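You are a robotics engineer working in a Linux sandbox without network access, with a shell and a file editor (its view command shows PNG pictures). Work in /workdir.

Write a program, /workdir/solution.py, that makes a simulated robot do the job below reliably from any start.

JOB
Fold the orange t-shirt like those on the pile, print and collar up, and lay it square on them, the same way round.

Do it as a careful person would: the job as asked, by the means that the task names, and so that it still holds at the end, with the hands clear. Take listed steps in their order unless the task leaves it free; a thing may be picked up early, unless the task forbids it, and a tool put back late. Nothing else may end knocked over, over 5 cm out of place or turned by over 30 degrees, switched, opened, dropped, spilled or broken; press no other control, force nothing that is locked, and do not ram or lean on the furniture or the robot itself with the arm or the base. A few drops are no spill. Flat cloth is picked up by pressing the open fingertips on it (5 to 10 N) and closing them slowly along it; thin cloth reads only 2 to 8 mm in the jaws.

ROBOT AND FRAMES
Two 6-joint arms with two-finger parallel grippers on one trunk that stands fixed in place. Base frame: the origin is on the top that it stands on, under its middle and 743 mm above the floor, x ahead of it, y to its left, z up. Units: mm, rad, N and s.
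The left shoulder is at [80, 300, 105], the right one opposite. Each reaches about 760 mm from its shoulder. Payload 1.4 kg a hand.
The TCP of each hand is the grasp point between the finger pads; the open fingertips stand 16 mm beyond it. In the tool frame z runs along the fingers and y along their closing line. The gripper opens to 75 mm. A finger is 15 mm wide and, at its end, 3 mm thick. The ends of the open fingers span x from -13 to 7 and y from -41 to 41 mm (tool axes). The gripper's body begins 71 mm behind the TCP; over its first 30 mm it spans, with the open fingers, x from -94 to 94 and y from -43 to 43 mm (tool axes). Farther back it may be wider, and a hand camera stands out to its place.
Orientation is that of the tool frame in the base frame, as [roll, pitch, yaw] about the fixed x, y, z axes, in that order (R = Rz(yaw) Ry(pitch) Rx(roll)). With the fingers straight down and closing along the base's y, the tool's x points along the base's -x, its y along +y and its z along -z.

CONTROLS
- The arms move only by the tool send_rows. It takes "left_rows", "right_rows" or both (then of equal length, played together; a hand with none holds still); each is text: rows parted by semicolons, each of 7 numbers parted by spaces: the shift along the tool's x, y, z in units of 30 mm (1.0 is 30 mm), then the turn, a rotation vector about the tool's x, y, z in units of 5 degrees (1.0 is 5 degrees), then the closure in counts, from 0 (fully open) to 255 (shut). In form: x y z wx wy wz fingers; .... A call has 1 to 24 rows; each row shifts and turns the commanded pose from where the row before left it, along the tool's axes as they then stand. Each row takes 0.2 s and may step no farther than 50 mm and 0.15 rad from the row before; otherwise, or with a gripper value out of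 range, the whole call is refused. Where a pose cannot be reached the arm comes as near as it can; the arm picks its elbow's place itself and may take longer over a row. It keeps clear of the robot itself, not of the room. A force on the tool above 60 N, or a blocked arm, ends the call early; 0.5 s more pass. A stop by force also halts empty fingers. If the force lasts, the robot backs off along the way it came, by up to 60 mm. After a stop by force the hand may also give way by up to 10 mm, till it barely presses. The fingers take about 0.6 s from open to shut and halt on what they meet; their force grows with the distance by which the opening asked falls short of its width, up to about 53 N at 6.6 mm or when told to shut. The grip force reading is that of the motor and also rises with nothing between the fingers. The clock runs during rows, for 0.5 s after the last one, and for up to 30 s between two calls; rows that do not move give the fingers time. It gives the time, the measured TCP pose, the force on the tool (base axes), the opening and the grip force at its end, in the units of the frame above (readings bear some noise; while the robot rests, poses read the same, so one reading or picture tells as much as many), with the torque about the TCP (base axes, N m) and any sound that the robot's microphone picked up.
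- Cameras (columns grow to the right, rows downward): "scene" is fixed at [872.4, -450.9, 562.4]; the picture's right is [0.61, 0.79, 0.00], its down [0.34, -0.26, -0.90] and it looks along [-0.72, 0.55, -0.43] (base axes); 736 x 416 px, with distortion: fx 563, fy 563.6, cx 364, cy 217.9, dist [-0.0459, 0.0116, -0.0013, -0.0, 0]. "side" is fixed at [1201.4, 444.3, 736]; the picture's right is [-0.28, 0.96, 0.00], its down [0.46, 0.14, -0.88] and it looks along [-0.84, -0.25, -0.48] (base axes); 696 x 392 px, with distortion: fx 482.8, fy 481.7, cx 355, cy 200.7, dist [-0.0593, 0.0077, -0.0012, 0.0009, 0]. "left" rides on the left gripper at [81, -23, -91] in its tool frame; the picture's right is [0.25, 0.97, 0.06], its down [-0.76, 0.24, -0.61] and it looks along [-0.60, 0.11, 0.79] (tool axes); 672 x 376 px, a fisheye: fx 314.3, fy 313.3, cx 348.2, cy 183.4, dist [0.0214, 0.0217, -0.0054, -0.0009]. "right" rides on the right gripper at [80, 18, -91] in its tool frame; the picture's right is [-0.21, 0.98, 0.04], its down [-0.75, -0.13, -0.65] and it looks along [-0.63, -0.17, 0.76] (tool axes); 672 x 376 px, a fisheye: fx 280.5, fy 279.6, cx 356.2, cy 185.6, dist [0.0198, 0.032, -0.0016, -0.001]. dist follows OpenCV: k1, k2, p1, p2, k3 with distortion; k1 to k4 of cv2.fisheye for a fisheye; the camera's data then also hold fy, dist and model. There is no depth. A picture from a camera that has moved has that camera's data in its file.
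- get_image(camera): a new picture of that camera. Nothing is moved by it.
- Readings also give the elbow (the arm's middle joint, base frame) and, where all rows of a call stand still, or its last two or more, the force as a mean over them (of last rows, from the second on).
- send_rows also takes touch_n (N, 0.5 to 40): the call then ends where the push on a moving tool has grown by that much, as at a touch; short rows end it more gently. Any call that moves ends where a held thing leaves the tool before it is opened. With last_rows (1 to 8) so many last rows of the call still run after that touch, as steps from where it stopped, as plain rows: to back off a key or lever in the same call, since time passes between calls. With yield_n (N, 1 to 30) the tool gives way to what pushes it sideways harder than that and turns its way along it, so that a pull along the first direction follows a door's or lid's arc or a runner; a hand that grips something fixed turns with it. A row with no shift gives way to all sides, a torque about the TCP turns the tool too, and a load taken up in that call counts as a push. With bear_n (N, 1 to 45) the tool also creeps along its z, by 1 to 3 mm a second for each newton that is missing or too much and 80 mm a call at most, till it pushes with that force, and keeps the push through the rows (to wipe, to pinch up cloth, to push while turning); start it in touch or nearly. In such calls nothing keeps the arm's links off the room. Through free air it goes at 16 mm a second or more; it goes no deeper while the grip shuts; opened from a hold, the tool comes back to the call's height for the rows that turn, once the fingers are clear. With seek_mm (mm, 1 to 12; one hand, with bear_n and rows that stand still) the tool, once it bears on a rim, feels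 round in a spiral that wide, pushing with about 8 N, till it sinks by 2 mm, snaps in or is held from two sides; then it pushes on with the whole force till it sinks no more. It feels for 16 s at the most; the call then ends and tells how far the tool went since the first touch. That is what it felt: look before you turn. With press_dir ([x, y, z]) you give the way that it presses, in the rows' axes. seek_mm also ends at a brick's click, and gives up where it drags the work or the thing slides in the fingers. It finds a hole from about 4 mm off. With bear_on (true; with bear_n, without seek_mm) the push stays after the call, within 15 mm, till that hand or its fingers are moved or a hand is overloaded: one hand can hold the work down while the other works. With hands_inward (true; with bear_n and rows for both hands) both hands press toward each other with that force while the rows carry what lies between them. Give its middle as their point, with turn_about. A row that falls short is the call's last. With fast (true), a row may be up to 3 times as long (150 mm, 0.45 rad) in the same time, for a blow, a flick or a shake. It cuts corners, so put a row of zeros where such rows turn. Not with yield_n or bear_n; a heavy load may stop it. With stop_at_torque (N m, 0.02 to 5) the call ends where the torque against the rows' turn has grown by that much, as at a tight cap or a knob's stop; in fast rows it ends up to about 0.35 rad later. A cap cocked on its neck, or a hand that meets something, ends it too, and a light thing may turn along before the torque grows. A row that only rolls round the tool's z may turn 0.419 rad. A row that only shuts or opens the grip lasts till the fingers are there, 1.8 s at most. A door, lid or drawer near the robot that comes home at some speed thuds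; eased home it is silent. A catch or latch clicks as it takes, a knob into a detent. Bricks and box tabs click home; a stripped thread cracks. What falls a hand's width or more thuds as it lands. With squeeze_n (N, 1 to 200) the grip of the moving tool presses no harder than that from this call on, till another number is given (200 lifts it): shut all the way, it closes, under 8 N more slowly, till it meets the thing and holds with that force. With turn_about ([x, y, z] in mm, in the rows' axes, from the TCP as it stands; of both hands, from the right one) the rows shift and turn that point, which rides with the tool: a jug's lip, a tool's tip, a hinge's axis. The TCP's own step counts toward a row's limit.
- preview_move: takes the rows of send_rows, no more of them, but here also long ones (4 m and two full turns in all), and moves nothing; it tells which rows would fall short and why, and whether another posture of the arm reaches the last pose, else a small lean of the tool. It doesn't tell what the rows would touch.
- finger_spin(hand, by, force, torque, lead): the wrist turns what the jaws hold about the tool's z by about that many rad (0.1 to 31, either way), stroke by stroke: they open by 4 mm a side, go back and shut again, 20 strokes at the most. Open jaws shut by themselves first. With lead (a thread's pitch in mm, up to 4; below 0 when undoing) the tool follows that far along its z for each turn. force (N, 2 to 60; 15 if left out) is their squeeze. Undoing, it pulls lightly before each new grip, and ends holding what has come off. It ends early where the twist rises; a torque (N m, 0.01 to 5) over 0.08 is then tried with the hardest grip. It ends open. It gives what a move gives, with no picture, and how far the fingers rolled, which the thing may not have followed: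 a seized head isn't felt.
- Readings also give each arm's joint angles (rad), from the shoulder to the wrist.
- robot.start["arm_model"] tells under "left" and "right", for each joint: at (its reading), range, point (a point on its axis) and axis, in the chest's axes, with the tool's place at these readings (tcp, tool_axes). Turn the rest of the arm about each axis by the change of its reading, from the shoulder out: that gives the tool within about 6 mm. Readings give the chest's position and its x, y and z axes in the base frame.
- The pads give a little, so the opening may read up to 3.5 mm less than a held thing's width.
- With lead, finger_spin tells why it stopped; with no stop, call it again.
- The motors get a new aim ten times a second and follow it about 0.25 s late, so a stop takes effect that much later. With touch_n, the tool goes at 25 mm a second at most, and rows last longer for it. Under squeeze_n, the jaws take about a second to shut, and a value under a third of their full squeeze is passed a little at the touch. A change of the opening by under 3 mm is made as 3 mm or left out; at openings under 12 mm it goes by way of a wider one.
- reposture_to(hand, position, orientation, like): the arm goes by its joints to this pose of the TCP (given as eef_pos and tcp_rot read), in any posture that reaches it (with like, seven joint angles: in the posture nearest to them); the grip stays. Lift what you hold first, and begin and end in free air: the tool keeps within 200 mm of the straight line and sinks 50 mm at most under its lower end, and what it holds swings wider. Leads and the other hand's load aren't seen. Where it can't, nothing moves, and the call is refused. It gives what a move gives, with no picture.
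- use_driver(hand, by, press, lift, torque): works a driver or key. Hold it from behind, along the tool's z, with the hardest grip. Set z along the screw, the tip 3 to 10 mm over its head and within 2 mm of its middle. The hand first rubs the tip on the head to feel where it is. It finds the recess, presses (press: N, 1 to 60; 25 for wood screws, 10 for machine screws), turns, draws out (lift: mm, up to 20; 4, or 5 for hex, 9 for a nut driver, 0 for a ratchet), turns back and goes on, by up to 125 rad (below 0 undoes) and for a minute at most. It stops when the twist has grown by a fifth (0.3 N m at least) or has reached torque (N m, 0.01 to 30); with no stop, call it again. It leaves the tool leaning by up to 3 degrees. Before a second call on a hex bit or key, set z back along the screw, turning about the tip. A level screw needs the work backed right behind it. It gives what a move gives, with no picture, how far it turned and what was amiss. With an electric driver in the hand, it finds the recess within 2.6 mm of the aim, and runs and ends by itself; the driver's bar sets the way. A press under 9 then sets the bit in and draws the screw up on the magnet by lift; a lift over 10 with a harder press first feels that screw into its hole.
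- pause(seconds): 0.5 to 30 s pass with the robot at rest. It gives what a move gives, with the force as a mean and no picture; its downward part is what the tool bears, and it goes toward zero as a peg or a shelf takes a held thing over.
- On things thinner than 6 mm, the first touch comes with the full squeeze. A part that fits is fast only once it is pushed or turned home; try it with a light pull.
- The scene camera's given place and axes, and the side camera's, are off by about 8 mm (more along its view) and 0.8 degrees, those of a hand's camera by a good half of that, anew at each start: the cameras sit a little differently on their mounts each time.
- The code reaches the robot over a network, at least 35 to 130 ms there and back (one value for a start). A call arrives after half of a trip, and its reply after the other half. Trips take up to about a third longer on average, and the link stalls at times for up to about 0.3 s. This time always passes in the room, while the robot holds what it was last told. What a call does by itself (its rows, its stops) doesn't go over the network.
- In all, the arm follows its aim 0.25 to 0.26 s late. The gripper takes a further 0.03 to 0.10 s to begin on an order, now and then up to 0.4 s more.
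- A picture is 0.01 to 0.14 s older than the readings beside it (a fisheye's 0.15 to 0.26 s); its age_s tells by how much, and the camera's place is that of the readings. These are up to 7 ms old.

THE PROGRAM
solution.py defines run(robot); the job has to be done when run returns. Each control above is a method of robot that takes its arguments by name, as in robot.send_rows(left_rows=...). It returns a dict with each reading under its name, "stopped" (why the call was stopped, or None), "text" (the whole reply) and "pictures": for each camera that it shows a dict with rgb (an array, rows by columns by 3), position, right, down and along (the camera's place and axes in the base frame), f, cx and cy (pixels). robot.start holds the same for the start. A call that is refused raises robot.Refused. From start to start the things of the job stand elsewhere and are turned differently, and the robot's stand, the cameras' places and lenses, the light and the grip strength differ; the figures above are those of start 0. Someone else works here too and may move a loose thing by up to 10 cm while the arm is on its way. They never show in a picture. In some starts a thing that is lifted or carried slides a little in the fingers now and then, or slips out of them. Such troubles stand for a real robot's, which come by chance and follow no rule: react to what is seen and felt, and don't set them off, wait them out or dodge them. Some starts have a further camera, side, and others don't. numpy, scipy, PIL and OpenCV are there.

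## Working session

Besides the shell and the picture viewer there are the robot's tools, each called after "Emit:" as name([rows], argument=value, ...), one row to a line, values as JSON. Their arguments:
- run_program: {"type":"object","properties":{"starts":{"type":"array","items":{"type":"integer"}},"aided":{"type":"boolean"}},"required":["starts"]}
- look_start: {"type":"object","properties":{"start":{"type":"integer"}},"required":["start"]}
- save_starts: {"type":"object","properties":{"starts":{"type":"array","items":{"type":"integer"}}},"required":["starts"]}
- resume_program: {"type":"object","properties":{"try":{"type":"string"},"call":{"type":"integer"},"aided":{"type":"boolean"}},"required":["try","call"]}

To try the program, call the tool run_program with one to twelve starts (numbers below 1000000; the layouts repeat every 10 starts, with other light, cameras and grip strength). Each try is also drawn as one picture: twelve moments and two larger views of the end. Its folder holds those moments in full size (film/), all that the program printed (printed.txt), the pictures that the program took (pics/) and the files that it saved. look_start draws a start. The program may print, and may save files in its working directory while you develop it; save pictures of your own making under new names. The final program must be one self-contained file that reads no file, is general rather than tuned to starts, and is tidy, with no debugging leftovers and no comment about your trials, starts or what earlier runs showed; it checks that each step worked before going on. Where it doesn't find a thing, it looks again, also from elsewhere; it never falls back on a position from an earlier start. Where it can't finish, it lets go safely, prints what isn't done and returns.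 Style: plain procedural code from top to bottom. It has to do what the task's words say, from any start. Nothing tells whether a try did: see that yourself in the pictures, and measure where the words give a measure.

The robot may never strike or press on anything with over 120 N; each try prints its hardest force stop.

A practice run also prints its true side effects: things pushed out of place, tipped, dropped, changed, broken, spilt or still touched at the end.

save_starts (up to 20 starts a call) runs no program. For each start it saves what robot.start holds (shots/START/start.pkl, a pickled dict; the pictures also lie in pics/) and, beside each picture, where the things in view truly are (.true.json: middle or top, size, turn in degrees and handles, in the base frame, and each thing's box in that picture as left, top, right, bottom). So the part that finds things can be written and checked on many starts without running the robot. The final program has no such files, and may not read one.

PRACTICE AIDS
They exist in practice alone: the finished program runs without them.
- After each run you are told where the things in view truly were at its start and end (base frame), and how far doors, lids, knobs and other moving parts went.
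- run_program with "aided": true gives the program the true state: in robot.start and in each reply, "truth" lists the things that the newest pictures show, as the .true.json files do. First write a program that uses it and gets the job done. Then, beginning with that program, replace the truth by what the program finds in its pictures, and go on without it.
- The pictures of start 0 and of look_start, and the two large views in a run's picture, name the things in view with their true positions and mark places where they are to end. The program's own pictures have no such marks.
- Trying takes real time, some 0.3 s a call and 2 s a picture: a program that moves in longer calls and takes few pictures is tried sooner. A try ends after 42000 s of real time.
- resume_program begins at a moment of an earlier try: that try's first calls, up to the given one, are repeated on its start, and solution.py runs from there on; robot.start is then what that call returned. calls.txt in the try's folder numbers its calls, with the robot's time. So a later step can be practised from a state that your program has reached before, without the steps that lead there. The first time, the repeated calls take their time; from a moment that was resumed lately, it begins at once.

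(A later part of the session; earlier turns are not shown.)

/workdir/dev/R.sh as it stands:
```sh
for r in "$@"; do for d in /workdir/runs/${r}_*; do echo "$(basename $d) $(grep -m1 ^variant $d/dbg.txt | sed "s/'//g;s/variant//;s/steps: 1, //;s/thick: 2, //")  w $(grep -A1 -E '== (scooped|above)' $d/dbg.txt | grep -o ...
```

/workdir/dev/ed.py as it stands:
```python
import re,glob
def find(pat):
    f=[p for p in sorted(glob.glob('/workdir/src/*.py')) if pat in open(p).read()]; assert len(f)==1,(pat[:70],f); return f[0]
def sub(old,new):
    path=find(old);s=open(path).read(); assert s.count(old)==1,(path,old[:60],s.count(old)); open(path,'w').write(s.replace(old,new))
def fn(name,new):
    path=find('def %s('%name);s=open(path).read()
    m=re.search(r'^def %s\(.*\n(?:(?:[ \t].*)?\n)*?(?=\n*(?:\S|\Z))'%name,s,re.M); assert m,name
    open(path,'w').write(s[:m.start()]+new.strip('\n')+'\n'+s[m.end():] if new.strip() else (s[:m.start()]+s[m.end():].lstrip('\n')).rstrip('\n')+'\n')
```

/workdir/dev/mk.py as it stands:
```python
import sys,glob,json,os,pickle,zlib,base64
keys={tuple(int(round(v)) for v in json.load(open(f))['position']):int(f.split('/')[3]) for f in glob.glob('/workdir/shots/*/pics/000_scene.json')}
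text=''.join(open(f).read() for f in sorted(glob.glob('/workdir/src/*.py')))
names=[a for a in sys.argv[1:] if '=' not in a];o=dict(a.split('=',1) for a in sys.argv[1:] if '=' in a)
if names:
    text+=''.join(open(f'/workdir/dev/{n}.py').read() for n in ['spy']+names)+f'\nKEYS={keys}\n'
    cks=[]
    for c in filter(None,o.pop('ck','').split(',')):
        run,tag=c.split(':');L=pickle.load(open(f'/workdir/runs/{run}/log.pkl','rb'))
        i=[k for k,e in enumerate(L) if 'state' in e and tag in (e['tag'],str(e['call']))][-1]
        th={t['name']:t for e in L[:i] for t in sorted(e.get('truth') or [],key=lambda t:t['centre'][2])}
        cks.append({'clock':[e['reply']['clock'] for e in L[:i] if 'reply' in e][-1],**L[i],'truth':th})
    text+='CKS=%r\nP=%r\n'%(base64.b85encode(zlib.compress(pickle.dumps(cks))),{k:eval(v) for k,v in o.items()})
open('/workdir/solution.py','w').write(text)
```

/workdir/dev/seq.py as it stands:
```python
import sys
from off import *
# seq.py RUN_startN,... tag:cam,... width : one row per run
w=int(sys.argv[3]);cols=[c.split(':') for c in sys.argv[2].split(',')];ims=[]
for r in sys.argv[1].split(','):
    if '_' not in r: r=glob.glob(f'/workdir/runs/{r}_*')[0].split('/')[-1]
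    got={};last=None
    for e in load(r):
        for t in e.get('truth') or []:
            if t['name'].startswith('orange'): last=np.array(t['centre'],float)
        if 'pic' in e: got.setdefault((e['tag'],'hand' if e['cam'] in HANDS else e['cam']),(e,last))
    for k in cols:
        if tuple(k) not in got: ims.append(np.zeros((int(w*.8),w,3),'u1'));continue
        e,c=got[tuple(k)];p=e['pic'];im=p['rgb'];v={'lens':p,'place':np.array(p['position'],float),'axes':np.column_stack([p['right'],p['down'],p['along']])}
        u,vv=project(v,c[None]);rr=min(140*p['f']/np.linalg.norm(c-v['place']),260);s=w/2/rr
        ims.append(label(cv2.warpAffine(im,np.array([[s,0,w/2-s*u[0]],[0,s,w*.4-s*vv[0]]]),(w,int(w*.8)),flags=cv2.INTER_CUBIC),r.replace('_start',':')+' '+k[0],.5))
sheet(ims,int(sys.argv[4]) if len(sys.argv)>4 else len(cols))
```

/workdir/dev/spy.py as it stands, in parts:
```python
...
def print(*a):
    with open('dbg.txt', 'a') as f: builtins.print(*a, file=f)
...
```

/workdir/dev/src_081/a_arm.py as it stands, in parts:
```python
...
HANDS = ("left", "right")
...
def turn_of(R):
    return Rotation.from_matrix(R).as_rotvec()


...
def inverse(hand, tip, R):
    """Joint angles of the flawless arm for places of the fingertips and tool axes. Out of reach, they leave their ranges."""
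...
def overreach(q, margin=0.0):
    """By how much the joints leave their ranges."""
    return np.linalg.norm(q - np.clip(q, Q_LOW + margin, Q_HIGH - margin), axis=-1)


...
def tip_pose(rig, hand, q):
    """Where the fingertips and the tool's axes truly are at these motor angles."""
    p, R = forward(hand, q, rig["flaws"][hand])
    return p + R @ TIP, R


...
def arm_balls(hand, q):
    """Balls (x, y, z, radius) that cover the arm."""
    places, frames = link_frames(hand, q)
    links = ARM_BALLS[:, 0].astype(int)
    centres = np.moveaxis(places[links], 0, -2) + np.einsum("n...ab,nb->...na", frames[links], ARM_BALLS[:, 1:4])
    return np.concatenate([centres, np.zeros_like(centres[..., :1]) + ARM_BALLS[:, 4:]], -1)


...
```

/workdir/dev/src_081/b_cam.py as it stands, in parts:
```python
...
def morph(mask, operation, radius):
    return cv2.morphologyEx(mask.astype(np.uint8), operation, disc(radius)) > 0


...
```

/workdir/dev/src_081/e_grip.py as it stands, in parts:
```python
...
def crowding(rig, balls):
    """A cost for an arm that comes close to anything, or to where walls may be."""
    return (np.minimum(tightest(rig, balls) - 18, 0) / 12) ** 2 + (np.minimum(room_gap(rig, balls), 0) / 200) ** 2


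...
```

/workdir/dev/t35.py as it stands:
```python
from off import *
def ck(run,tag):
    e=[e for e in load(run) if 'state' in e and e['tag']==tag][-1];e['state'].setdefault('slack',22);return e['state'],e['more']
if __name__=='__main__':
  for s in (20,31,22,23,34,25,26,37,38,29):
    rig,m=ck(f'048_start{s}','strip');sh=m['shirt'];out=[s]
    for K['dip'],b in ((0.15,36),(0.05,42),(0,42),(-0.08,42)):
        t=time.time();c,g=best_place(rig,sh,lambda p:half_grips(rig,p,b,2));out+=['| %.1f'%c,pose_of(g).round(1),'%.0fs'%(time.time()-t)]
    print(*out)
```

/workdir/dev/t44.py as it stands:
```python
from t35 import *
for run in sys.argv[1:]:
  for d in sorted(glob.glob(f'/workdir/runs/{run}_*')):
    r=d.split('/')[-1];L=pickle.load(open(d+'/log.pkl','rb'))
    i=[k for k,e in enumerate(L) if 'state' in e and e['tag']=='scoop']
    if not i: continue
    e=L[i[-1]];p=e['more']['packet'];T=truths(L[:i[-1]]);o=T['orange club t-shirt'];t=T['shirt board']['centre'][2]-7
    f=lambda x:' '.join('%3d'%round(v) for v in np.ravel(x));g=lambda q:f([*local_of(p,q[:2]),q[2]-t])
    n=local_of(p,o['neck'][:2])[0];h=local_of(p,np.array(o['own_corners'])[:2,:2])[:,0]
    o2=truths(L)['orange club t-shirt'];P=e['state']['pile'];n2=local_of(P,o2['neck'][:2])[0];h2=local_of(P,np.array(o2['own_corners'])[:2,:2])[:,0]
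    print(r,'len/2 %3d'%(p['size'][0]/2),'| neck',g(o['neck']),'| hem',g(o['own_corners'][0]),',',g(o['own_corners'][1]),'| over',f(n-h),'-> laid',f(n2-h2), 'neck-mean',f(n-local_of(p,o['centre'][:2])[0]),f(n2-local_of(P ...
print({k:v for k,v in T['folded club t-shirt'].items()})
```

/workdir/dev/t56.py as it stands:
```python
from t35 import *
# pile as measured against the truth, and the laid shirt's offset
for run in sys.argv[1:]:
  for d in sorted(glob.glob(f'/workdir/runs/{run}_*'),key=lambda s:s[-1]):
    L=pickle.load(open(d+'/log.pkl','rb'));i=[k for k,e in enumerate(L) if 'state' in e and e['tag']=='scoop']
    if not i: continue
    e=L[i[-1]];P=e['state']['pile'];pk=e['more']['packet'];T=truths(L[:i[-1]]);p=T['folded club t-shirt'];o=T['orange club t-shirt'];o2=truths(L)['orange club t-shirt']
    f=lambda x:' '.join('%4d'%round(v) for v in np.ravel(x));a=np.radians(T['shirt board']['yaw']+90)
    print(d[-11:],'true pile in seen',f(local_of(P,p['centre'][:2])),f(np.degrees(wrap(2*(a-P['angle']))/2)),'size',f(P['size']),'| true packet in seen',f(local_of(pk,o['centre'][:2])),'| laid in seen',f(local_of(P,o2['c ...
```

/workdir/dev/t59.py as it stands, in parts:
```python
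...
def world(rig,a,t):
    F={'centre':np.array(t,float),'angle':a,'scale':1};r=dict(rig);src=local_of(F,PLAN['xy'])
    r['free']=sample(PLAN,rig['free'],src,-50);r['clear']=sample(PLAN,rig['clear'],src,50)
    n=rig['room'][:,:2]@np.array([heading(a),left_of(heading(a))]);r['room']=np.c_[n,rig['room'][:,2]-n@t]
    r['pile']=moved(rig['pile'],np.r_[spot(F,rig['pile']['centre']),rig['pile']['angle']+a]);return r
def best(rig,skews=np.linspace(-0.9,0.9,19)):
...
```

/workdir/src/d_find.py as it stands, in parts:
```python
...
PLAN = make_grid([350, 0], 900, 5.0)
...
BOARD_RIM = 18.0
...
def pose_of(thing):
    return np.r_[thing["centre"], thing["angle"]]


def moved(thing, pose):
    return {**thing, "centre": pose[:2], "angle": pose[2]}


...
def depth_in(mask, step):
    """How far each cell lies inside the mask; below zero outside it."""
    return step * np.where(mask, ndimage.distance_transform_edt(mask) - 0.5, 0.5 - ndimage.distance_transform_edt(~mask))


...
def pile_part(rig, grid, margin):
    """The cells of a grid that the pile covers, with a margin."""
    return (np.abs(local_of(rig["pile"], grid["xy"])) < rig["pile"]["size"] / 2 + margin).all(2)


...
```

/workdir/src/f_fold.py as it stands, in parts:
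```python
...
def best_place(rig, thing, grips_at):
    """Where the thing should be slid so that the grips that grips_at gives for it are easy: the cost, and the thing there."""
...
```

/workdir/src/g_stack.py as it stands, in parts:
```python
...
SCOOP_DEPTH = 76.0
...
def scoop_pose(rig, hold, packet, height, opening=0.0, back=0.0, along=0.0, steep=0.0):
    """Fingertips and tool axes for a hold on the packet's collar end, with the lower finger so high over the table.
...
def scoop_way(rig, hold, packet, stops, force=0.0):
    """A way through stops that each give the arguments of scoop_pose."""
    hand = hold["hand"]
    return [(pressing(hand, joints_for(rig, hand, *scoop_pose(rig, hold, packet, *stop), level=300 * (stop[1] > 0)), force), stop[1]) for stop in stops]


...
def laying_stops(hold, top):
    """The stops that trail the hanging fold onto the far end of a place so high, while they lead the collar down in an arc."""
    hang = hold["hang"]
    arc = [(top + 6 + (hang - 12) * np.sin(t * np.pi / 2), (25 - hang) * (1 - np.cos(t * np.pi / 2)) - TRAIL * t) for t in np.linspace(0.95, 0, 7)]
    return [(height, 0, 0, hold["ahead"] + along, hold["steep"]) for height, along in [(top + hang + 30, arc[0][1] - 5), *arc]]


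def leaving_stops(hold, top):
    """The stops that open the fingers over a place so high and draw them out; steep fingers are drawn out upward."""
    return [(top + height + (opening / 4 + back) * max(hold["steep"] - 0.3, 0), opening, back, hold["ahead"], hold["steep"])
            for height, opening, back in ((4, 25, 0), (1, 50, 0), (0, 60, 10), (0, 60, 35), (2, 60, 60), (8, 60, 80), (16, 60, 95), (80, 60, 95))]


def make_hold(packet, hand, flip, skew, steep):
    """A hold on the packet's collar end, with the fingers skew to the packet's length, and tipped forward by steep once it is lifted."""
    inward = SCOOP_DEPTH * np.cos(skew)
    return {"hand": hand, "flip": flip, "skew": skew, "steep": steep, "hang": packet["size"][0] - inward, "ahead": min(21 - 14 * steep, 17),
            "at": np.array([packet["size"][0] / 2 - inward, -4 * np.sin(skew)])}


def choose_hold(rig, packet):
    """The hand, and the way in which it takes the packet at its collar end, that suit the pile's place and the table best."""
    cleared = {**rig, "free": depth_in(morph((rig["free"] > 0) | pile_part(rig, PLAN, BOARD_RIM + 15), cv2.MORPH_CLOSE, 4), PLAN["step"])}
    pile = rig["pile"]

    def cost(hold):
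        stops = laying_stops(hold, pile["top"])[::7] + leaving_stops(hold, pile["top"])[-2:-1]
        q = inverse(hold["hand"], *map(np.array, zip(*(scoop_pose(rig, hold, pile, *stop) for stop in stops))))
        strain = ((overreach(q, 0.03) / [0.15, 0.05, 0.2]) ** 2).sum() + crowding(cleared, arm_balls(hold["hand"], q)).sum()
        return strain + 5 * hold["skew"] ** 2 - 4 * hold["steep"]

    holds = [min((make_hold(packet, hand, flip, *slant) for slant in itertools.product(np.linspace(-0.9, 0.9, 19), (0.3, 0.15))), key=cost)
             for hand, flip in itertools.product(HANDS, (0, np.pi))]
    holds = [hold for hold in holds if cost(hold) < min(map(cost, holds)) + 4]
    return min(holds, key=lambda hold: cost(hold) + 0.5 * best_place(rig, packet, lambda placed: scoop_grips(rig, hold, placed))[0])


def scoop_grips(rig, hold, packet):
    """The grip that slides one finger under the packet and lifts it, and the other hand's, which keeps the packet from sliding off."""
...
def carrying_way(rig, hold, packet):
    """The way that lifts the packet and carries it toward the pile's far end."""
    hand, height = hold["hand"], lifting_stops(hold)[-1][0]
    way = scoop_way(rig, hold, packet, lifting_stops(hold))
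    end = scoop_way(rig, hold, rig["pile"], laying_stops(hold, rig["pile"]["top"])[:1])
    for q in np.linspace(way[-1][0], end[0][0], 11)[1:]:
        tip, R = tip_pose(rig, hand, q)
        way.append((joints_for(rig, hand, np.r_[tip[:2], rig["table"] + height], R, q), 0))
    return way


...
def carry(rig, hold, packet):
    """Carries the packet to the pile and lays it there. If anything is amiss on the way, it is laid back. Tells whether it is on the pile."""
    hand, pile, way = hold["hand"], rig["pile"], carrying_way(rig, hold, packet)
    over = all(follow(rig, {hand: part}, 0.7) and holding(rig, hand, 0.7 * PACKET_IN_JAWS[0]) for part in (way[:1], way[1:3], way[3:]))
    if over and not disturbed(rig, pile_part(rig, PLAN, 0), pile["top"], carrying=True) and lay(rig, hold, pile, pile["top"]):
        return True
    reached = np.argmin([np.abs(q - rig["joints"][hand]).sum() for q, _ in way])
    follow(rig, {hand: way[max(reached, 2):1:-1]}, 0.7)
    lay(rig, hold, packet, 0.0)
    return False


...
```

Emit:
resume_program(try="081_start77", call=320, aided=true)

```text
start 77: the program ran to its end; ended at 459 s after 37 calls; force stops 0; side effects: none; picture: runs/086_start77/film.png
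truly, at the start (base frame, mm): orange club t-shirt middle [320.0, -131.0, -6.0], its own corners (two of the hem, then the upper outer ends) [[463.0, -337.0, 1.0], [166.0, -333.0, -7.0], [92.0, -26.0, -6.0], [551.0, -35.0, -5.0]], the middle of its top edge [323.0, 49.0, -7.0], 100% lying open; folded club t-shirt middle [581.0, -291.0, 32.0]; folded club t-shirt middle [578.0, -287.0, 13.0]; shirt board middle [580.0, -287.0, -3.0], turned -14.0 degrees; shirt basket middle [711.0, -37.0, 24.0], turned -10.0 degrees
truly, at the end (base frame, mm): orange club t-shirt middle [580.0, -296.0, 56.0], its own corners (two of the hem, then the upper outer ends) [[578.0, -220.0, 64.0], [608.0, -216.0, 64.0], [614.0, -284.0, 51.0], [620.0, -290.0, 61.0]], the middle of its top edge [591.0, -205.0, 53.0], 25% lying open; folded club t-shirt middle [581.0, -290.0, 32.0]; folded club t-shirt middle [579.0, -287.0, 13.0]; shirt board middle [580.0, -287.0, -3.0], turned -14.0 degrees; shirt basket middle [711.0, -37.0, 24.0], turned -10.0 degrees
```

```bash
cd /workdir/dev; sh R.sh 085 086; python seq.py 085,086 above:scene,above:side,laid:side,laid:hand 450
```

```text
085_start77  {hold: (right, 0, 0.7, 1.15)}  w   8.4  8.1 top 49.0
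mean 3 2 | neck 93 13 | corners -71 -82, 100 -57, 86 82, -89 76 | turn 5 | z 13 45 | hem 81 24 86 -9 | pile 581 -290 32
086_start77  {hold: (right, 0, 0.5, 0.7)}  w   7.8  7.4 top 39.0
mean -6 0 | neck 85 11 | corners -79 -89, 97 -58, 76 82, -102 70 | turn 7 | z 13 41 | hem 67 20 78 -8 | pile 581 -290 32
```

View /workdir/v/a.jpg

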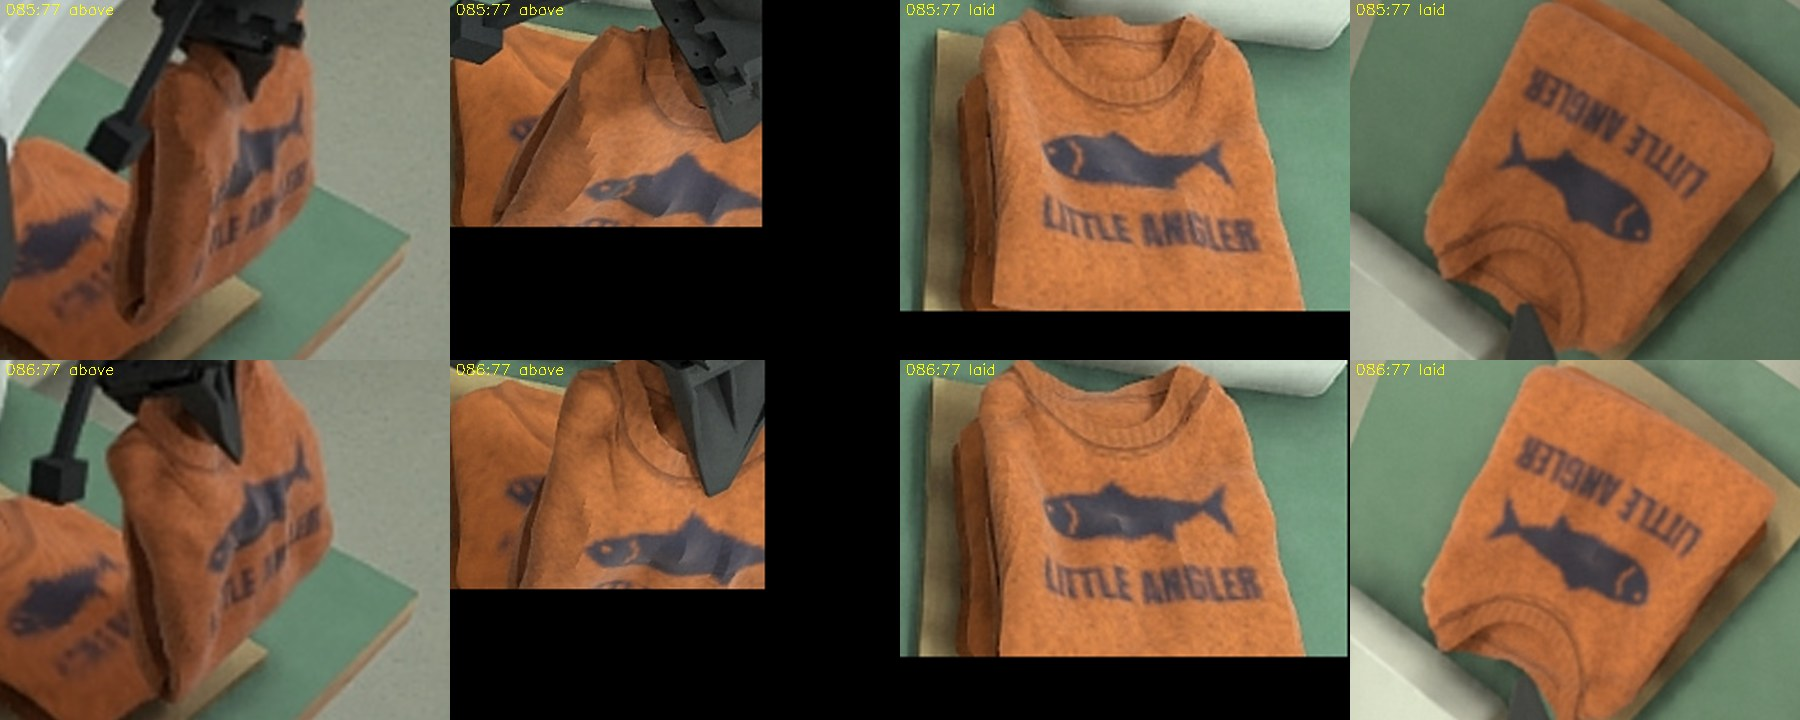

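```bash
cd /workdir/dev; cat > edit85.py <<'EOF'
from ed import *
fn('make_hold','''
def make_hold(packet, hand, flip, skew, steep):
    """A hold on the packet's collar end, with the fingers skew to the packet's length, and tipped forward by steep once it is lifted."""
    length, inward = packet["size"][0], SCOOP_DEPTH * np.cos(skew)
    return {"hand": hand, "flip": flip, "skew": skew, "steep": steep, "at": np.array([length / 2 - inward, -4 * np.sin(skew)]),
            "hang": length - inward, "ahead": min(23 - 18 * steep, 18) - 4 * abs(skew)}


def laying_place(rig, hold):
    """The pile, turned against the twist with which the packet hangs from skew fingers."""
    return moved(rig["pile"], pose_of(rig["pile"]) - [0, 0, 0.07 * hold["skew"]])
''')
fn('choose_hold','''
def choose_hold(rig, packet):
    """The hand, and the way in which it takes the packet at its collar end, that suit the pile's place and the table best."""
    cleared = {**rig, "free": depth_in(morph((rig["free"] > 0) | pile_part(rig, PLAN, BOARD_RIM + 15), cv2.MORPH_CLOSE, 4), PLAN["step"])}

    def cost(hold):
        place = laying_place(rig, hold)
        stops = laying_stops(hold, place["top"])[::7] + leaving_stops(hold, place["top"])[-2:-1]
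        q = inverse(hold["hand"], *map(np.array, zip(*(scoop_pose(rig, hold, place, *stop) for stop in stops))))
        strain = ((overreach(q, 0.03) / [0.15, 0.05, 0.2]) ** 2).sum() + crowding(cleared, arm_balls(hold["hand"], q)).sum()
        return strain + 5 * hold["skew"] ** 2 + 6 * abs(hold["steep"] - 0.3)

    slants = list(itertools.product(np.linspace(-0.8, 0.8, 17), (0.15, 0.3, 0.45, 0.65, 0.85, 1.05)))
    holds = [min((make_hold(packet, hand, flip, *slant) for slant in slants), key=cost) for hand, flip in itertools.product(HANDS, (0, np.pi))]
    holds = [hold for hold in holds if cost(hold) < min(map(cost, holds)) + 4]
    return min(holds, key=lambda hold: cost(hold) + 0.5 * best_place(rig, packet, lambda placed: scoop_grips(rig, hold, placed))[0])
''')
sub('end = scoop_way(rig, hold, rig["pile"], laying_stops','end = scoop_way(rig, hold, laying_place(rig, hold), laying_stops')
sub('hand, pile, way = hold["hand"], rig["pile"], carrying_way','hand, pile, way = hold["hand"], laying_place(rig, hold), carrying_way')
EOF
python edit85.py; python - <<'EOF'
from t59 import *
for s,own,da,h in ((74,117,0,117),(80,72,0,72),(76,93,0,93),(77,86,0,86),(74,117,-15,68),(76,93,0,68),(76,93,0,80),(77,86,0,68)):
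    rig,m=ck(f'081_start{s}','scoop');pk=m['packet'];r=world(rig,np.radians(da),np.zeros(2));r['pile']['angle']+=np.radians(h-own);t=time.time();b=choose_hold(r,pk)
    P=laying_place(r,b);st=laying_stops(b,P['top'])[-1];tip,R=scoop_pose(r,b,P,*st);t2,R2=tip_pose(r,b['hand'],scoop_way(r,b,P,[st])[0][0])
    print(s,da,h,b['hand'],np.round([b[k] for k in ('flip','skew','steep','ahead')],2),'miss',t2-tip,turn_of(R2@R.T),'%.0fs'%(time.time()-t))
EOF
for i in $(seq 12); do echo steps=1; done > queue.txt; python mk.py w e9
```

```text
74 0 117 right [ 0.   0.8  0.3 14.4] miss [0. 0. 0.] [ 0.  0. -0.] 2s
80 0 72 left [ 0.   0.6  0.3 15.2] miss [ 0. -0. -0.] [-0. -0.  0.] 5s
76 0 93 right [ 0.    0.8   0.45 11.7 ] miss [ 0. -0.  0.] [-0. -0.  0.] 4s
77 0 86 right [0.   0.7  0.65 8.5 ] miss [-0.  0. -0.] [-0.  0. -0.] 0s
74 -15 68 right [0.   0.8  1.05 0.9 ] miss [-0. -0. -0.] [ 0. -0.  0.] 2s
76 0 68 right [0.   0.8  1.05 0.9 ] miss [ 0. -0. -0.] [ 0.  0. -0.] 4s
76 0 80 right [0.   0.8  0.85 4.5 ] miss [ 0.  0. -0.] [ 0.  0. -0.] 4s
77 0 68 right [0.   0.8  1.05 0.9 ] miss [-0. -0. -0.] [-0. -0.  0.] 0s
```

Emit:
run_program(starts=[90,91,92,93,94,95,96,97,98,99,83,87], aided=true)

```text
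start 90: the program ran to its end; ended at 574 s after 431 calls; force stops 0; side effects: none; picture: runs/087_start90/film.png
truly, at the start (base frame, mm): orange club t-shirt middle [310.0, 100.0, 0.0], its own corners (two of the hem, then the upper outer ends) [[530.0, -12.0, -1.0], [263.0, -149.0, -1.0], [224.0, 72.0, 16.0], [459.0, 297.0, -1.0]], the middle of its top edge [219.0, 258.0, -1.0], 96% lying open; shirt basket middle [515.0, 448.0, 29.0], turned 28.0 degrees; folded club t-shirt middle [667.0, 202.0, 38.0]; folded club t-shirt middle [663.0, 204.0, 18.0]; shirt board middle [664.0, 204.0, 3.0], turned 13.0 degrees
truly, at the end (base frame, mm): orange club t-shirt middle [664.0, 197.0, 61.0], its own corners (two of the hem, then the upper outer ends) [[634.0, 283.0, 65.0], [682.0, 299.0, 70.0], [609.0, 207.0, 69.0], [700.0, 231.0, 66.0]], the middle of its top edge [632.0, 287.0, 70.0], 26% lying open; shirt basket middle [515.0, 448.0, 29.0], turned 28.0 degrees; folded club t-shirt middle [662.0, 206.0, 37.0]; folded club t-shirt middle [659.0, 208.0, 18.0]; shirt board middle [664.0, 204.0, 3.0], turned 13.0 degrees

start 91: the program ran to its end; ended at 507 s after 360 calls; force stops 0; side effects: none; picture: runs/087_start91/film.png
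truly, at the start (base frame, mm): orange club t-shirt middle [317.0, 246.0, -3.0], its own corners (two of the hem, then the upper outer ends) [[100.0, 114.0, -4.0], [126.0, 414.0, -3.0], [438.0, 466.0, -2.0], [398.0, 7.0, -2.0]], the middle of its top edge [497.0, 230.0, -4.0], 100% lying open; folded club t-shirt middle [428.0, 577.0, 35.0]; folded club t-shirt middle [425.0, 574.0, 16.0]; shirt board middle [425.0, 575.0, 0.0], turned 84.0 degrees; shirt basket middle [119.0, 616.0, 27.0], turned 87.0 degrees
truly, at the end (base frame, mm): orange club t-shirt middle [433.0, 571.0, 59.0], its own corners (two of the hem, then the upper outer ends) [[345.0, 562.0, 67.0], [350.0, 588.0, 69.0], [418.0, 527.0, 68.0], [400.0, 551.0, 56.0]], the middle of its top edge [340.0, 580.0, 72.0], 25% lying open; folded club t-shirt middle [428.0, 577.0, 35.0]; folded club t-shirt middle [425.0, 574.0, 16.0]; shirt board middle [425.0, 575.0, 0.0], turned 84.0 degrees

start 92: the program ran to its end; ended at 475 s after 358 calls; force stops 0; side effects: none; picture: runs/087_start92/film.png
truly, at the start (base frame, mm): orange club t-shirt middle [296.0, 81.0, -7.0], its own corners (two of the hem, then the upper outer ends) [[44.0, 112.0, -8.0], [250.0, 331.0, -8.0], [525.0, 177.0, 5.0], [211.0, -155.0, -6.0]], the middle of its top edge [427.0, -42.0, -8.0], 100% lying open; shirt basket middle [399.0, 475.0, 23.0], turned 19.0 degrees; folded club t-shirt middle [609.0, 242.0, 32.0]; folded club t-shirt middle [605.0, 241.0, 12.0]; shirt board middle [605.0, 242.0, -3.0], turned 58.0 degrees
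truly, at the end (base frame, mm): orange club t-shirt middle [619.0, 232.0, 55.0], its own corners (two of the hem, then the upper outer ends) [[548.0, 276.0, 62.0], [559.0, 291.0, 51.0], [565.0, 195.0, 64.0], [629.0, 291.0, 54.0]], the middle of its top edge [546.0, 287.0, 56.0], 25% lying open; folded club t-shirt middle [609.0, 242.0, 31.0]; shirt basket middle [399.0, 475.0, 23.0], turned 19.0 degrees; folded club t-shirt middle [605.0, 241.0, 12.0]; shirt board middle [605.0, 242.0, -3.0], turned 58.0 degrees

start 93: the program ran to its end; ended at 451 s after 330 calls; force stops 0; side effects: none; picture: runs/087_start93/film.png
truly, at the start (base frame, mm): orange club t-shirt middle [316.0, 165.0, -7.0], its own corners (two of the hem, then the upper outer ends) [[563.0, 224.0, -8.0], [426.0, 4.0, -8.0], [135.0, -10.0, -8.0], [311.0, 415.0, -7.0]], the middle of its top edge [149.0, 233.0, -8.0], 100% lying open; folded club t-shirt middle [602.0, 398.0, 31.0]; folded club t-shirt middle [598.0, 396.0, 12.0]; shirt board middle [598.0, 397.0, -4.0], turned 75.0 degrees; shirt basket middle [360.0, 562.0, 23.0], turned 59.0 degrees
truly, at the end (base frame, mm): orange club t-shirt middle [606.0, 394.0, 56.0], its own corners (two of the hem, then the upper outer ends) [[516.0, 403.0, 61.0], [535.0, 428.0, 65.0], [567.0, 358.0, 63.0], [602.0, 445.0, 56.0]], the middle of its top edge [517.0, 414.0, 62.0], 25% lying open; folded club t-shirt middle [602.0, 398.0, 31.0]; folded club t-shirt middle [598.0, 396.0, 12.0]; shirt board middle [598.0, 397.0, -4.0], turned 75.0 degrees; shirt basket middle [360.0, 562.0, 23.0], turned 59.0 degrees

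start 94: the program ran to its end; ended at 480 s after 356 calls; force stops 0; side effects: none; picture: runs/087_start94/film.png
truly, at the start (base frame, mm): orange club t-shirt middle [327.0, -59.0, -1.0], its own corners (two of the hem, then the upper outer ends) [[504.0, -242.0, -1.0], [205.0, -282.0, -1.0], [86.0, 11.0, 0.0], [542.0, 72.0, 0.0]], the middle of its top edge [304.0, 120.0, -1.0], 100% lying open; shirt basket middle [671.0, 164.0, 30.0], turned 9.0 degrees; folded club t-shirt middle [671.0, -139.0, 38.0]; folded club t-shirt middle [666.0, -138.0, 19.0]; shirt board middle [667.0, -137.0, 3.0], turned 31.0 degrees
truly, at the end (base frame, mm): orange club t-shirt middle [684.0, -153.0, 62.0], its own corners (two of the hem, then the upper outer ends) [[619.0, -86.0, 60.0], [684.0, -73.0, 59.0], [622.0, -141.0, 58.0], [720.0, -118.0, 72.0]], the middle of its top edge [638.0, -65.0, 59.0], 26% lying open; folded club t-shirt middle [670.0, -139.0, 37.0]; folded club t-shirt middle [666.0, -138.0, 18.0]; shirt board middle [667.0, -137.0, 3.0], turned 31.0 degrees; shirt basket middle [671.0, 164.0, 30.0], turned 9.0 degrees

start 95: the program ran to its end; ended at 534 s after 410 calls; force stops 0; side effects: none; picture: runs/087_start95/film.png
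truly, at the start (base frame, mm): orange club t-shirt middle [316.0, 153.0, -3.0], its own corners (two of the hem, then the upper outer ends) [[72.0, 101.0, -4.0], [193.0, 377.0, -4.0], [429.0, 189.0, 15.0], [323.0, -92.0, -4.0]], the middle of its top edge [484.0, 89.0, -4.0], 99% lying open; folded club t-shirt middle [502.0, 456.0, 35.0]; folded club t-shirt middle [499.0, 453.0, 15.0]; shirt board middle [499.0, 454.0, 0.0], turned 83.0 degrees; shirt basket middle [249.0, 554.0, 26.0], turned 78.0 degrees
truly, at the end (base frame, mm): orange club t-shirt middle [508.0, 452.0, 60.0], its own corners (two of the hem, then the upper outer ends) [[423.0, 456.0, 67.0], [432.0, 485.0, 56.0], [498.0, 408.0, 61.0], [466.0, 501.0, 68.0]], the middle of its top edge [422.0, 465.0, 65.0], 26% lying open; folded club t-shirt middle [502.0, 456.0, 34.0]; folded club t-shirt middle [499.0, 453.0, 15.0]; shirt board middle [499.0, 454.0, 0.0], turned 83.0 degrees; shirt basket middle [249.0, 554.0, 26.0], turned 78.0 degrees

start 96: the program ran to its end; ended at 707 s after 527 calls; force stops 0; side effects: none; picture: runs/087_start96/film.png
truly, at the start (base frame, mm): orange club t-shirt middle [317.0, -236.0, -3.0], its own corners (two of the hem, then the upper outer ends) [[321.0, -490.0, -4.0], [207.0, -314.0, 22.0], [181.0, -23.0, -3.0], [561.0, -283.0, -3.0]], the middle of its top edge [416.0, -88.0, -4.0], 100% lying open; folded club t-shirt middle [565.0, -538.0, 35.0]; folded club t-shirt middle [564.0, -534.0, 16.0]; shirt board middle [565.0, -534.0, 0.0], turned -32.0 degrees; shirt basket middle [741.0, -307.0, 27.0], turned -36.0 degrees
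truly, at the end (base frame, mm): orange club t-shirt middle [567.0, -540.0, 57.0], its own corners (two of the hem, then the upper outer ends) [[605.0, -460.0, 65.0], [639.0, -470.0, 63.0], [538.0, -516.0, 57.0], [580.0, -509.0, 48.0]], the middle of its top edge [623.0, -466.0, 67.0], 26% lying open; folded club t-shirt middle [565.0, -538.0, 34.0]; folded club t-shirt middle [564.0, -534.0, 15.0]; shirt board middle [565.0, -534.0, 0.0], turned -32.0 degrees; shirt basket middle [741.0, -307.0, 27.0], turned -36.0 degrees

start 97: the program ran to its end; ended at 483 s after 359 calls; force stops 0; side effects: none; picture: runs/087_start97/film.png
truly, at the start (base frame, mm): orange club t-shirt middle [320.0, -131.0, -6.0], its own corners (two of the hem, then the upper outer ends) [[463.0, -337.0, 1.0], [166.0, -333.0, -7.0], [92.0, -26.0, -6.0], [551.0, -35.0, -5.0]], the middle of its top edge [323.0, 49.0, -7.0], 100% lying open; folded club t-shirt middle [581.0, -291.0, 32.0]; folded club t-shirt middle [578.0, -287.0, 13.0]; shirt board middle [580.0, -287.0, -3.0], turned -14.0 degrees; shirt basket middle [711.0, -37.0, 24.0], turned -10.0 degrees
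truly, at the end (base frame, mm): orange club t-shirt middle [582.0, -299.0, 55.0], its own corners (two of the hem, then the upper outer ends) [[582.0, -220.0, 67.0], [625.0, -221.0, 62.0], [604.0, -273.0, 45.0], [629.0, -298.0, 58.0]], the middle of its top edge [599.0, -208.0, 66.0], 26% lying open; folded club t-shirt middle [581.0, -290.0, 32.0]; folded club t-shirt middle [578.0, -287.0, 13.0]; shirt board middle [580.0, -287.0, -3.0], turned -14.0 degrees; shirt basket middle [711.0, -37.0, 24.0], turned -10.0 degrees

start 98: the program ran to its end; ended at 430 s after 330 calls; force stops 0; side effects: none; picture: runs/087_start98/film.png
truly, at the start (base frame, mm): orange club t-shirt middle [321.0, 184.0, -6.0], its own corners (two of the hem, then the upper outer ends) [[575.0, 197.0, -6.0], [409.0, -55.0, -6.0], [109.0, 47.0, -5.0], [363.0, 432.0, -5.0]], the middle of its top edge [170.0, 283.0, -6.0], 100% lying open; folded club t-shirt middle [587.0, 413.0, 33.0]; folded club t-shirt middle [583.0, 410.0, 14.0]; shirt board middle [583.0, 411.0, -2.0], turned 81.0 degrees; shirt basket middle [332.0, 605.0, 25.0], turned 64.0 degrees
truly, at the end (base frame, mm): orange club t-shirt middle [589.0, 413.0, 57.0], its own corners (two of the hem, then the upper outer ends) [[500.0, 398.0, 55.0], [516.0, 443.0, 61.0], [538.0, 406.0, 63.0], [583.0, 465.0, 59.0]], the middle of its top edge [511.0, 433.0, 55.0], 25% lying open; folded club t-shirt middle [587.0, 413.0, 33.0]; folded club t-shirt middle [583.0, 410.0, 13.0]; shirt board middle [583.0, 411.0, -2.0], turned 81.0 degrees; shirt basket middle [332.0, 605.0, 25.0], turned 64.0 degrees

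start 99: the program ran to its end; ended at 464 s after 334 calls; force stops 0; side effects: none; picture: runs/087_start99/film.png
truly, at the start (base frame, mm): orange club t-shirt middle [322.0, 261.0, -6.0], its own corners (two of the hem, then the upper outer ends) [[565.0, 330.0, -7.0], [459.0, 48.0, -7.0], [166.0, 125.0, -8.0], [304.0, 510.0, -7.0]], the middle of its top edge [153.0, 321.0, -7.0], 100% lying open; folded club t-shirt middle [519.0, 613.0, 32.0]; folded club t-shirt middle [516.0, 610.0, 12.0]; shirt board middle [516.0, 611.0, -3.0], turned 85.0 degrees; shirt basket middle [219.0, 672.0, 23.0], turned 81.0 degrees
truly, at the end (base frame, mm): orange club t-shirt middle [532.0, 613.0, 57.0], its own corners (two of the hem, then the upper outer ends) [[448.0, 616.0, 66.0], [451.0, 629.0, 66.0], [513.0, 572.0, 59.0], [494.0, 623.0, 53.0]], the middle of its top edge [436.0, 624.0, 61.0], 24% lying open; folded club t-shirt middle [519.0, 613.0, 31.0]; folded club t-shirt middle [516.0, 610.0, 12.0]; shirt board middle [516.0, 611.0, -3.0], turned 85.0 degrees

start 83: the program ran to its end; ended at 492 s after 382 calls; force stops 0; side effects: none; picture: runs/087_start83/film.png
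truly, at the start (base frame, mm): orange club t-shirt middle [316.0, 165.0, -7.0], its own corners (two of the hem, then the upper outer ends) [[563.0, 224.0, -8.0], [426.0, 4.0, -8.0], [135.0, -10.0, -8.0], [311.0, 415.0, -7.0]], the middle of its top edge [149.0, 233.0, -8.0], 100% lying open; folded club t-shirt middle [602.0, 398.0, 31.0]; folded club t-shirt middle [598.0, 396.0, 12.0]; shirt board middle [598.0, 397.0, -4.0], turned 75.0 degrees; shirt basket middle [360.0, 562.0, 23.0], turned 59.0 degrees
truly, at the end (base frame, mm): orange club t-shirt middle [604.0, 397.0, 54.0], its own corners (two of the hem, then the upper outer ends) [[497.0, 408.0, 67.0], [523.0, 442.0, 67.0], [568.0, 351.0, 53.0], [616.0, 451.0, 58.0]], the middle of its top edge [520.0, 426.0, 66.0], 26% lying open; folded club t-shirt middle [602.0, 398.0, 31.0]; folded club t-shirt middle [598.0, 396.0, 12.0]; shirt board middle [598.0, 397.0, -4.0], turned 75.0 degrees; shirt basket middle [360.0, 562.0, 23.0], turned 59.0 degrees

start 87: the program ran to its end; ended at 439 s after 332 calls; force stops 0; side effects: none; picture: runs/087_start87/film.png
truly, at the start (base frame, mm): orange club t-shirt middle [320.0, -131.0, -6.0], its own corners (two of the hem, then the upper outer ends) [[463.0, -337.0, 1.0], [166.0, -333.0, -7.0], [92.0, -26.0, -6.0], [551.0, -35.0, -5.0]], the middle of its top edge [323.0, 49.0, -7.0], 100% lying open; folded club t-shirt middle [581.0, -291.0, 32.0]; folded club t-shirt middle [578.0, -287.0, 13.0]; shirt board middle [580.0, -287.0, -3.0], turned -14.0 degrees; shirt basket middle [711.0, -37.0, 24.0], turned -10.0 degrees
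truly, at the end (base frame, mm): orange club t-shirt middle [577.0, -297.0, 56.0], its own corners (two of the hem, then the upper outer ends) [[586.0, -214.0, 56.0], [607.0, -216.0, 61.0], [539.0, -264.0, 56.0], [627.0, -291.0, 61.0]], the middle of its top edge [598.0, -205.0, 59.0], 26% lying open; folded club t-shirt middle [581.0, -289.0, 32.0]; folded club t-shirt middle [579.0, -287.0, 13.0]; shirt board middle [580.0, -287.0, -3.0], turned -14.0 degrees; shirt basket middle [711.0, -37.0, 24.0], turned -10.0 degrees
```

```bash
cd /workdir && cp -r src dev/src_087 && cd dev && python ev.py 087 && python t44.py 087; python t54.py 087; python t56.py 087
```

```text
  90 l 0.0 0.7 0.3 | mean -9 0 | neck 86 11 | corners -92 -80, 82 -61, 63 84, -100 78 | turn 4 | z 13 46 open 0.26
  91 l 0.0 0.0 0.3 | mean -6 5 | neck 88 6 | corners -89 -72, 81 -68, 79 78, -89 86 | turn -1 | z 14 37 open 0.25
  92 l 0.0 0.1 0.3 | mean -14 3 | neck 77 -5 | corners -103 -62, 69 -80, 80 70, -89 85 | turn -6 | z 13 32 open 0.25
  83 l 0.0 0.1 0.3 | mean -2 0 | neck 86 -6 | corners -93 -73, 95 -68, 109 65, -82 87 | turn -2 | z 13 34 open 0.26
  93 l 0.0 0.1 0.3 | mean -5 3 | neck 86 7 | corners -88 -75, 80 -80, 78 75, -85 87 | turn -3 | z 15 34 open 0.25
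  94 r 0.0 0.7 0.1 | mean -19 -5 | neck 80 -11 | corners -104 -75, 67 -82, 71 65, -102 79 | turn -4 | z 14 37 open 0.26
  95 l 0.0 0.0 0.5 | mean -6 3 | neck 81 1 | corners -97 -75, 85 -65, 80 80, -89 82 | turn 1 | z 15 36 open 0.26
  96 r 0.0 0.7 0.5 | mean -1 -3 | neck 92 -11 | corners -82 -84, 102 -76, 78 73, -89 74 | turn 1 | z 12 42 open 0.26
  97 r 0.0 0.7 0.7 | mean -8 -3 | neck 84 2 | corners -89 -85, 79 -80, 75 75, -95 77 | turn 0 | z 13 42 open 0.26
  87 r 0.0 0.8 0.5 | mean -9 2 | neck 86 4 | corners -91 -80, 79 -76, 74 80, -89 80 | turn 1 | z 13 34 open 0.26
  98 l 0.0 0.1 0.3 | mean -2 0 | neck 78 -8 | corners -96 -70, 78 -90, 88 63, -85 88 | turn -7 | z 14 37 open 0.25
  99 l 0.0 0.2 0.3 | mean -13 -1 | neck 84 -4 | corners -95 -65, 80 -71, 75 73, -93 75 | turn -2 | z 15 41 open 0.24
087_start83 len/2  96 | neck  82   9  11 | hem  96  32  19 ,  78 -15  20 | over -14   3 -> laid -17  -2 neck-mean  88  89
087_start87 len/2  94 | neck  85   2  13 | hem  70  13  12 ,  75  -8  13 | over  15  10 -> laid  11   9 neck-mean  94  94
087_start90 len/2  94 | neck  93   8  19 | hem  87   5  10 ,  89 -33  14 | over   6   3 -> laid   4  -1 neck-mean  92  95
087_start91 len/2  96 | neck  82  -1  13 | hem  78  16  14 ,  79  -8  11 | over   4   3 -> laid   7   9 neck-mean  89  93
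087_start92 len/2  96 | neck  84   1  12 | hem  75  12  12 ,  75  -8  11 | over   9  10 -> laid   8   9 neck-mean  94  91
087_start93 len/2  96 | neck  90  15  15 | hem  86  26  14 ,  70  -2  16 | over   4  20 -> laid   2  14 neck-mean  92  91
087_start94 len/2  94 | neck  85   3  10 | hem  75  28  10 ,  72 -21  12 | over   9  13 -> laid   7  32 neck-mean  95  99
087_start95 len/2  96 | neck  84   0  14 | hem  74  11  16 ,  79 -21  11 | over  10   5 -> laid   2   8 neck-mean  91  87
087_start96 len/2  94 | neck  87 -12  23 | hem  81  10  15 ,  87 -21  18 | over   6   0 -> laid   4  -5 neck-mean  93  92
087_start97 len/2  96 | neck  89   4  13 | hem  72  19  16 ,  77 -17  11 | over  17  11 -> laid  16   6 neck-mean  96  92
087_start98 len/2  97 | neck  81  -1   9 | hem  77  31  11 ,  71 -16  10 | over   5  10 -> laid  -6   3 neck-mean  92  80
087_start99 len/2  96 | neck  87   1  15 | hem  76   7  15 ,  76  -8  19 | over  11  11 -> laid  13  14 neck-mean  95  97
{'name': 'folded club t-shirt', 'centre': [519.0, 613.0, 32.0], 'corners': [[613.0, 540.0, 31.0], [623.0, 670.0, 28.0], [452.0, 705.0, 40.0], [439.0, 539.0, 39.0]], 'top_z': 42.0}
087 90 at  342   51 -153 mid    0    0    1    1   -1 | neck  180   -1 -> -187  -22 | hem moved    7    3 | in packet   13    4
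087 91 at  347  -18  158 mid   -1   -1    0    0   -1 | neck  188   -3 -> -179    2 | hem moved    5    1 | in packet    1   -1
087 92 at  318   59  160 mid   -4   -1    2    0   -2 | neck  186    3 -> -190    0 | hem moved    6    2 | in packet   -2    0
087 83 at  332  171  -20 mid    1    0    0   -1    0 | neck  171   -1 -> -185    2 | hem moved    1   -2 | in packet    0    0
087 93 at  337  169  -19 mid   -3    0    2    2   -2 | neck  171   -7 -> -192   -5 | hem moved    4    1 | in packet    7    0
087 94 at  341   61 -155 mid    1   -2    0    0    0 | neck  181    3 -> -195    6 | hem moved    4    2 | in packet  -11    3
087 95 at  344  132  164 mid    2    0    0   -1   -3 | neck  184    4 -> -189    3 | hem moved    8    5 | in packet    3   -1
087 96 at  366 -129   19 mid    3   -1   -2    0    0 | neck  183    7 -> -184   14 | hem moved   10   -4 | in packet  -14    0
087 97 at  368   64  159 mid    1   -1    0    1    1 | neck  186   -2 -> -189    2 | hem moved    8    0 | in packet    2   -3
087 87 at  331   63  -23 mid    4    0    0    0    1 | neck  185   -1 -> -180    0 | hem moved    5   -3 | in packet    6   -1
087 98 at  319  180  -30 mid    0   -1    1    1   -1 | neck  192   -3 -> -178   -1 | hem moved    6   -1 | in packet    2    1
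087 99 at  341   92  165 mid    0    0    1   -1   -3 | neck  185   -1 -> -191    3 | hem moved   10    4 | in packet    0    0
087_start90 true pile in seen    6    3    1 size  199  183 | true packet in seen    1    2 | laid in seen    2    7 | top    3
087_start91 true pile in seen    3    3   -1 size  200  179 | true packet in seen   -6    2 | laid in seen   -2    9 | top   -6
087_start92 true pile in seen    3    4    0 size  200  175 | true packet in seen  -10    1 | laid in seen  -11    7 | top   -3
087_start83 true pile in seen   15    1    1 size  199  174 | true packet in seen   -7   11 | laid in seen   13    1 | top    6
087_start93 true pile in seen   10   -1    0 size  199  174 | true packet in seen   -2   10 | laid in seen    5    2 | top    7
087_start94 true pile in seen    2   -2   -2 size  210  184 | true packet in seen  -10    5 | laid in seen  -16   -5 | top    1
087_start95 true pile in seen   -3    4    0 size  202  180 | true packet in seen   -7    2 | laid in seen  -10    7 | top   -5
087_start96 true pile in seen    4    4    0 size  198  177 | true packet in seen   -6    0 | laid in seen    3    2 | top    0
087_start97 true pile in seen    0    5    0 size  199  177 | true packet in seen   -8    1 | laid in seen   -8    2 | top    0
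087_start87 true pile in seen   -1    7   -1 size  200  179 | true packet in seen   -9    2 | laid in seen   -7   10 | top    0
087_start98 true pile in seen   -6    6   -1 size  200  177 | true packet in seen  -11   -2 | laid in seen   -8    6 | top    1
087_start99 true pile in seen   -2    7    1 size  201  181 | true packet in seen   -7    0 | laid in seen  -15    5 | top    3
```

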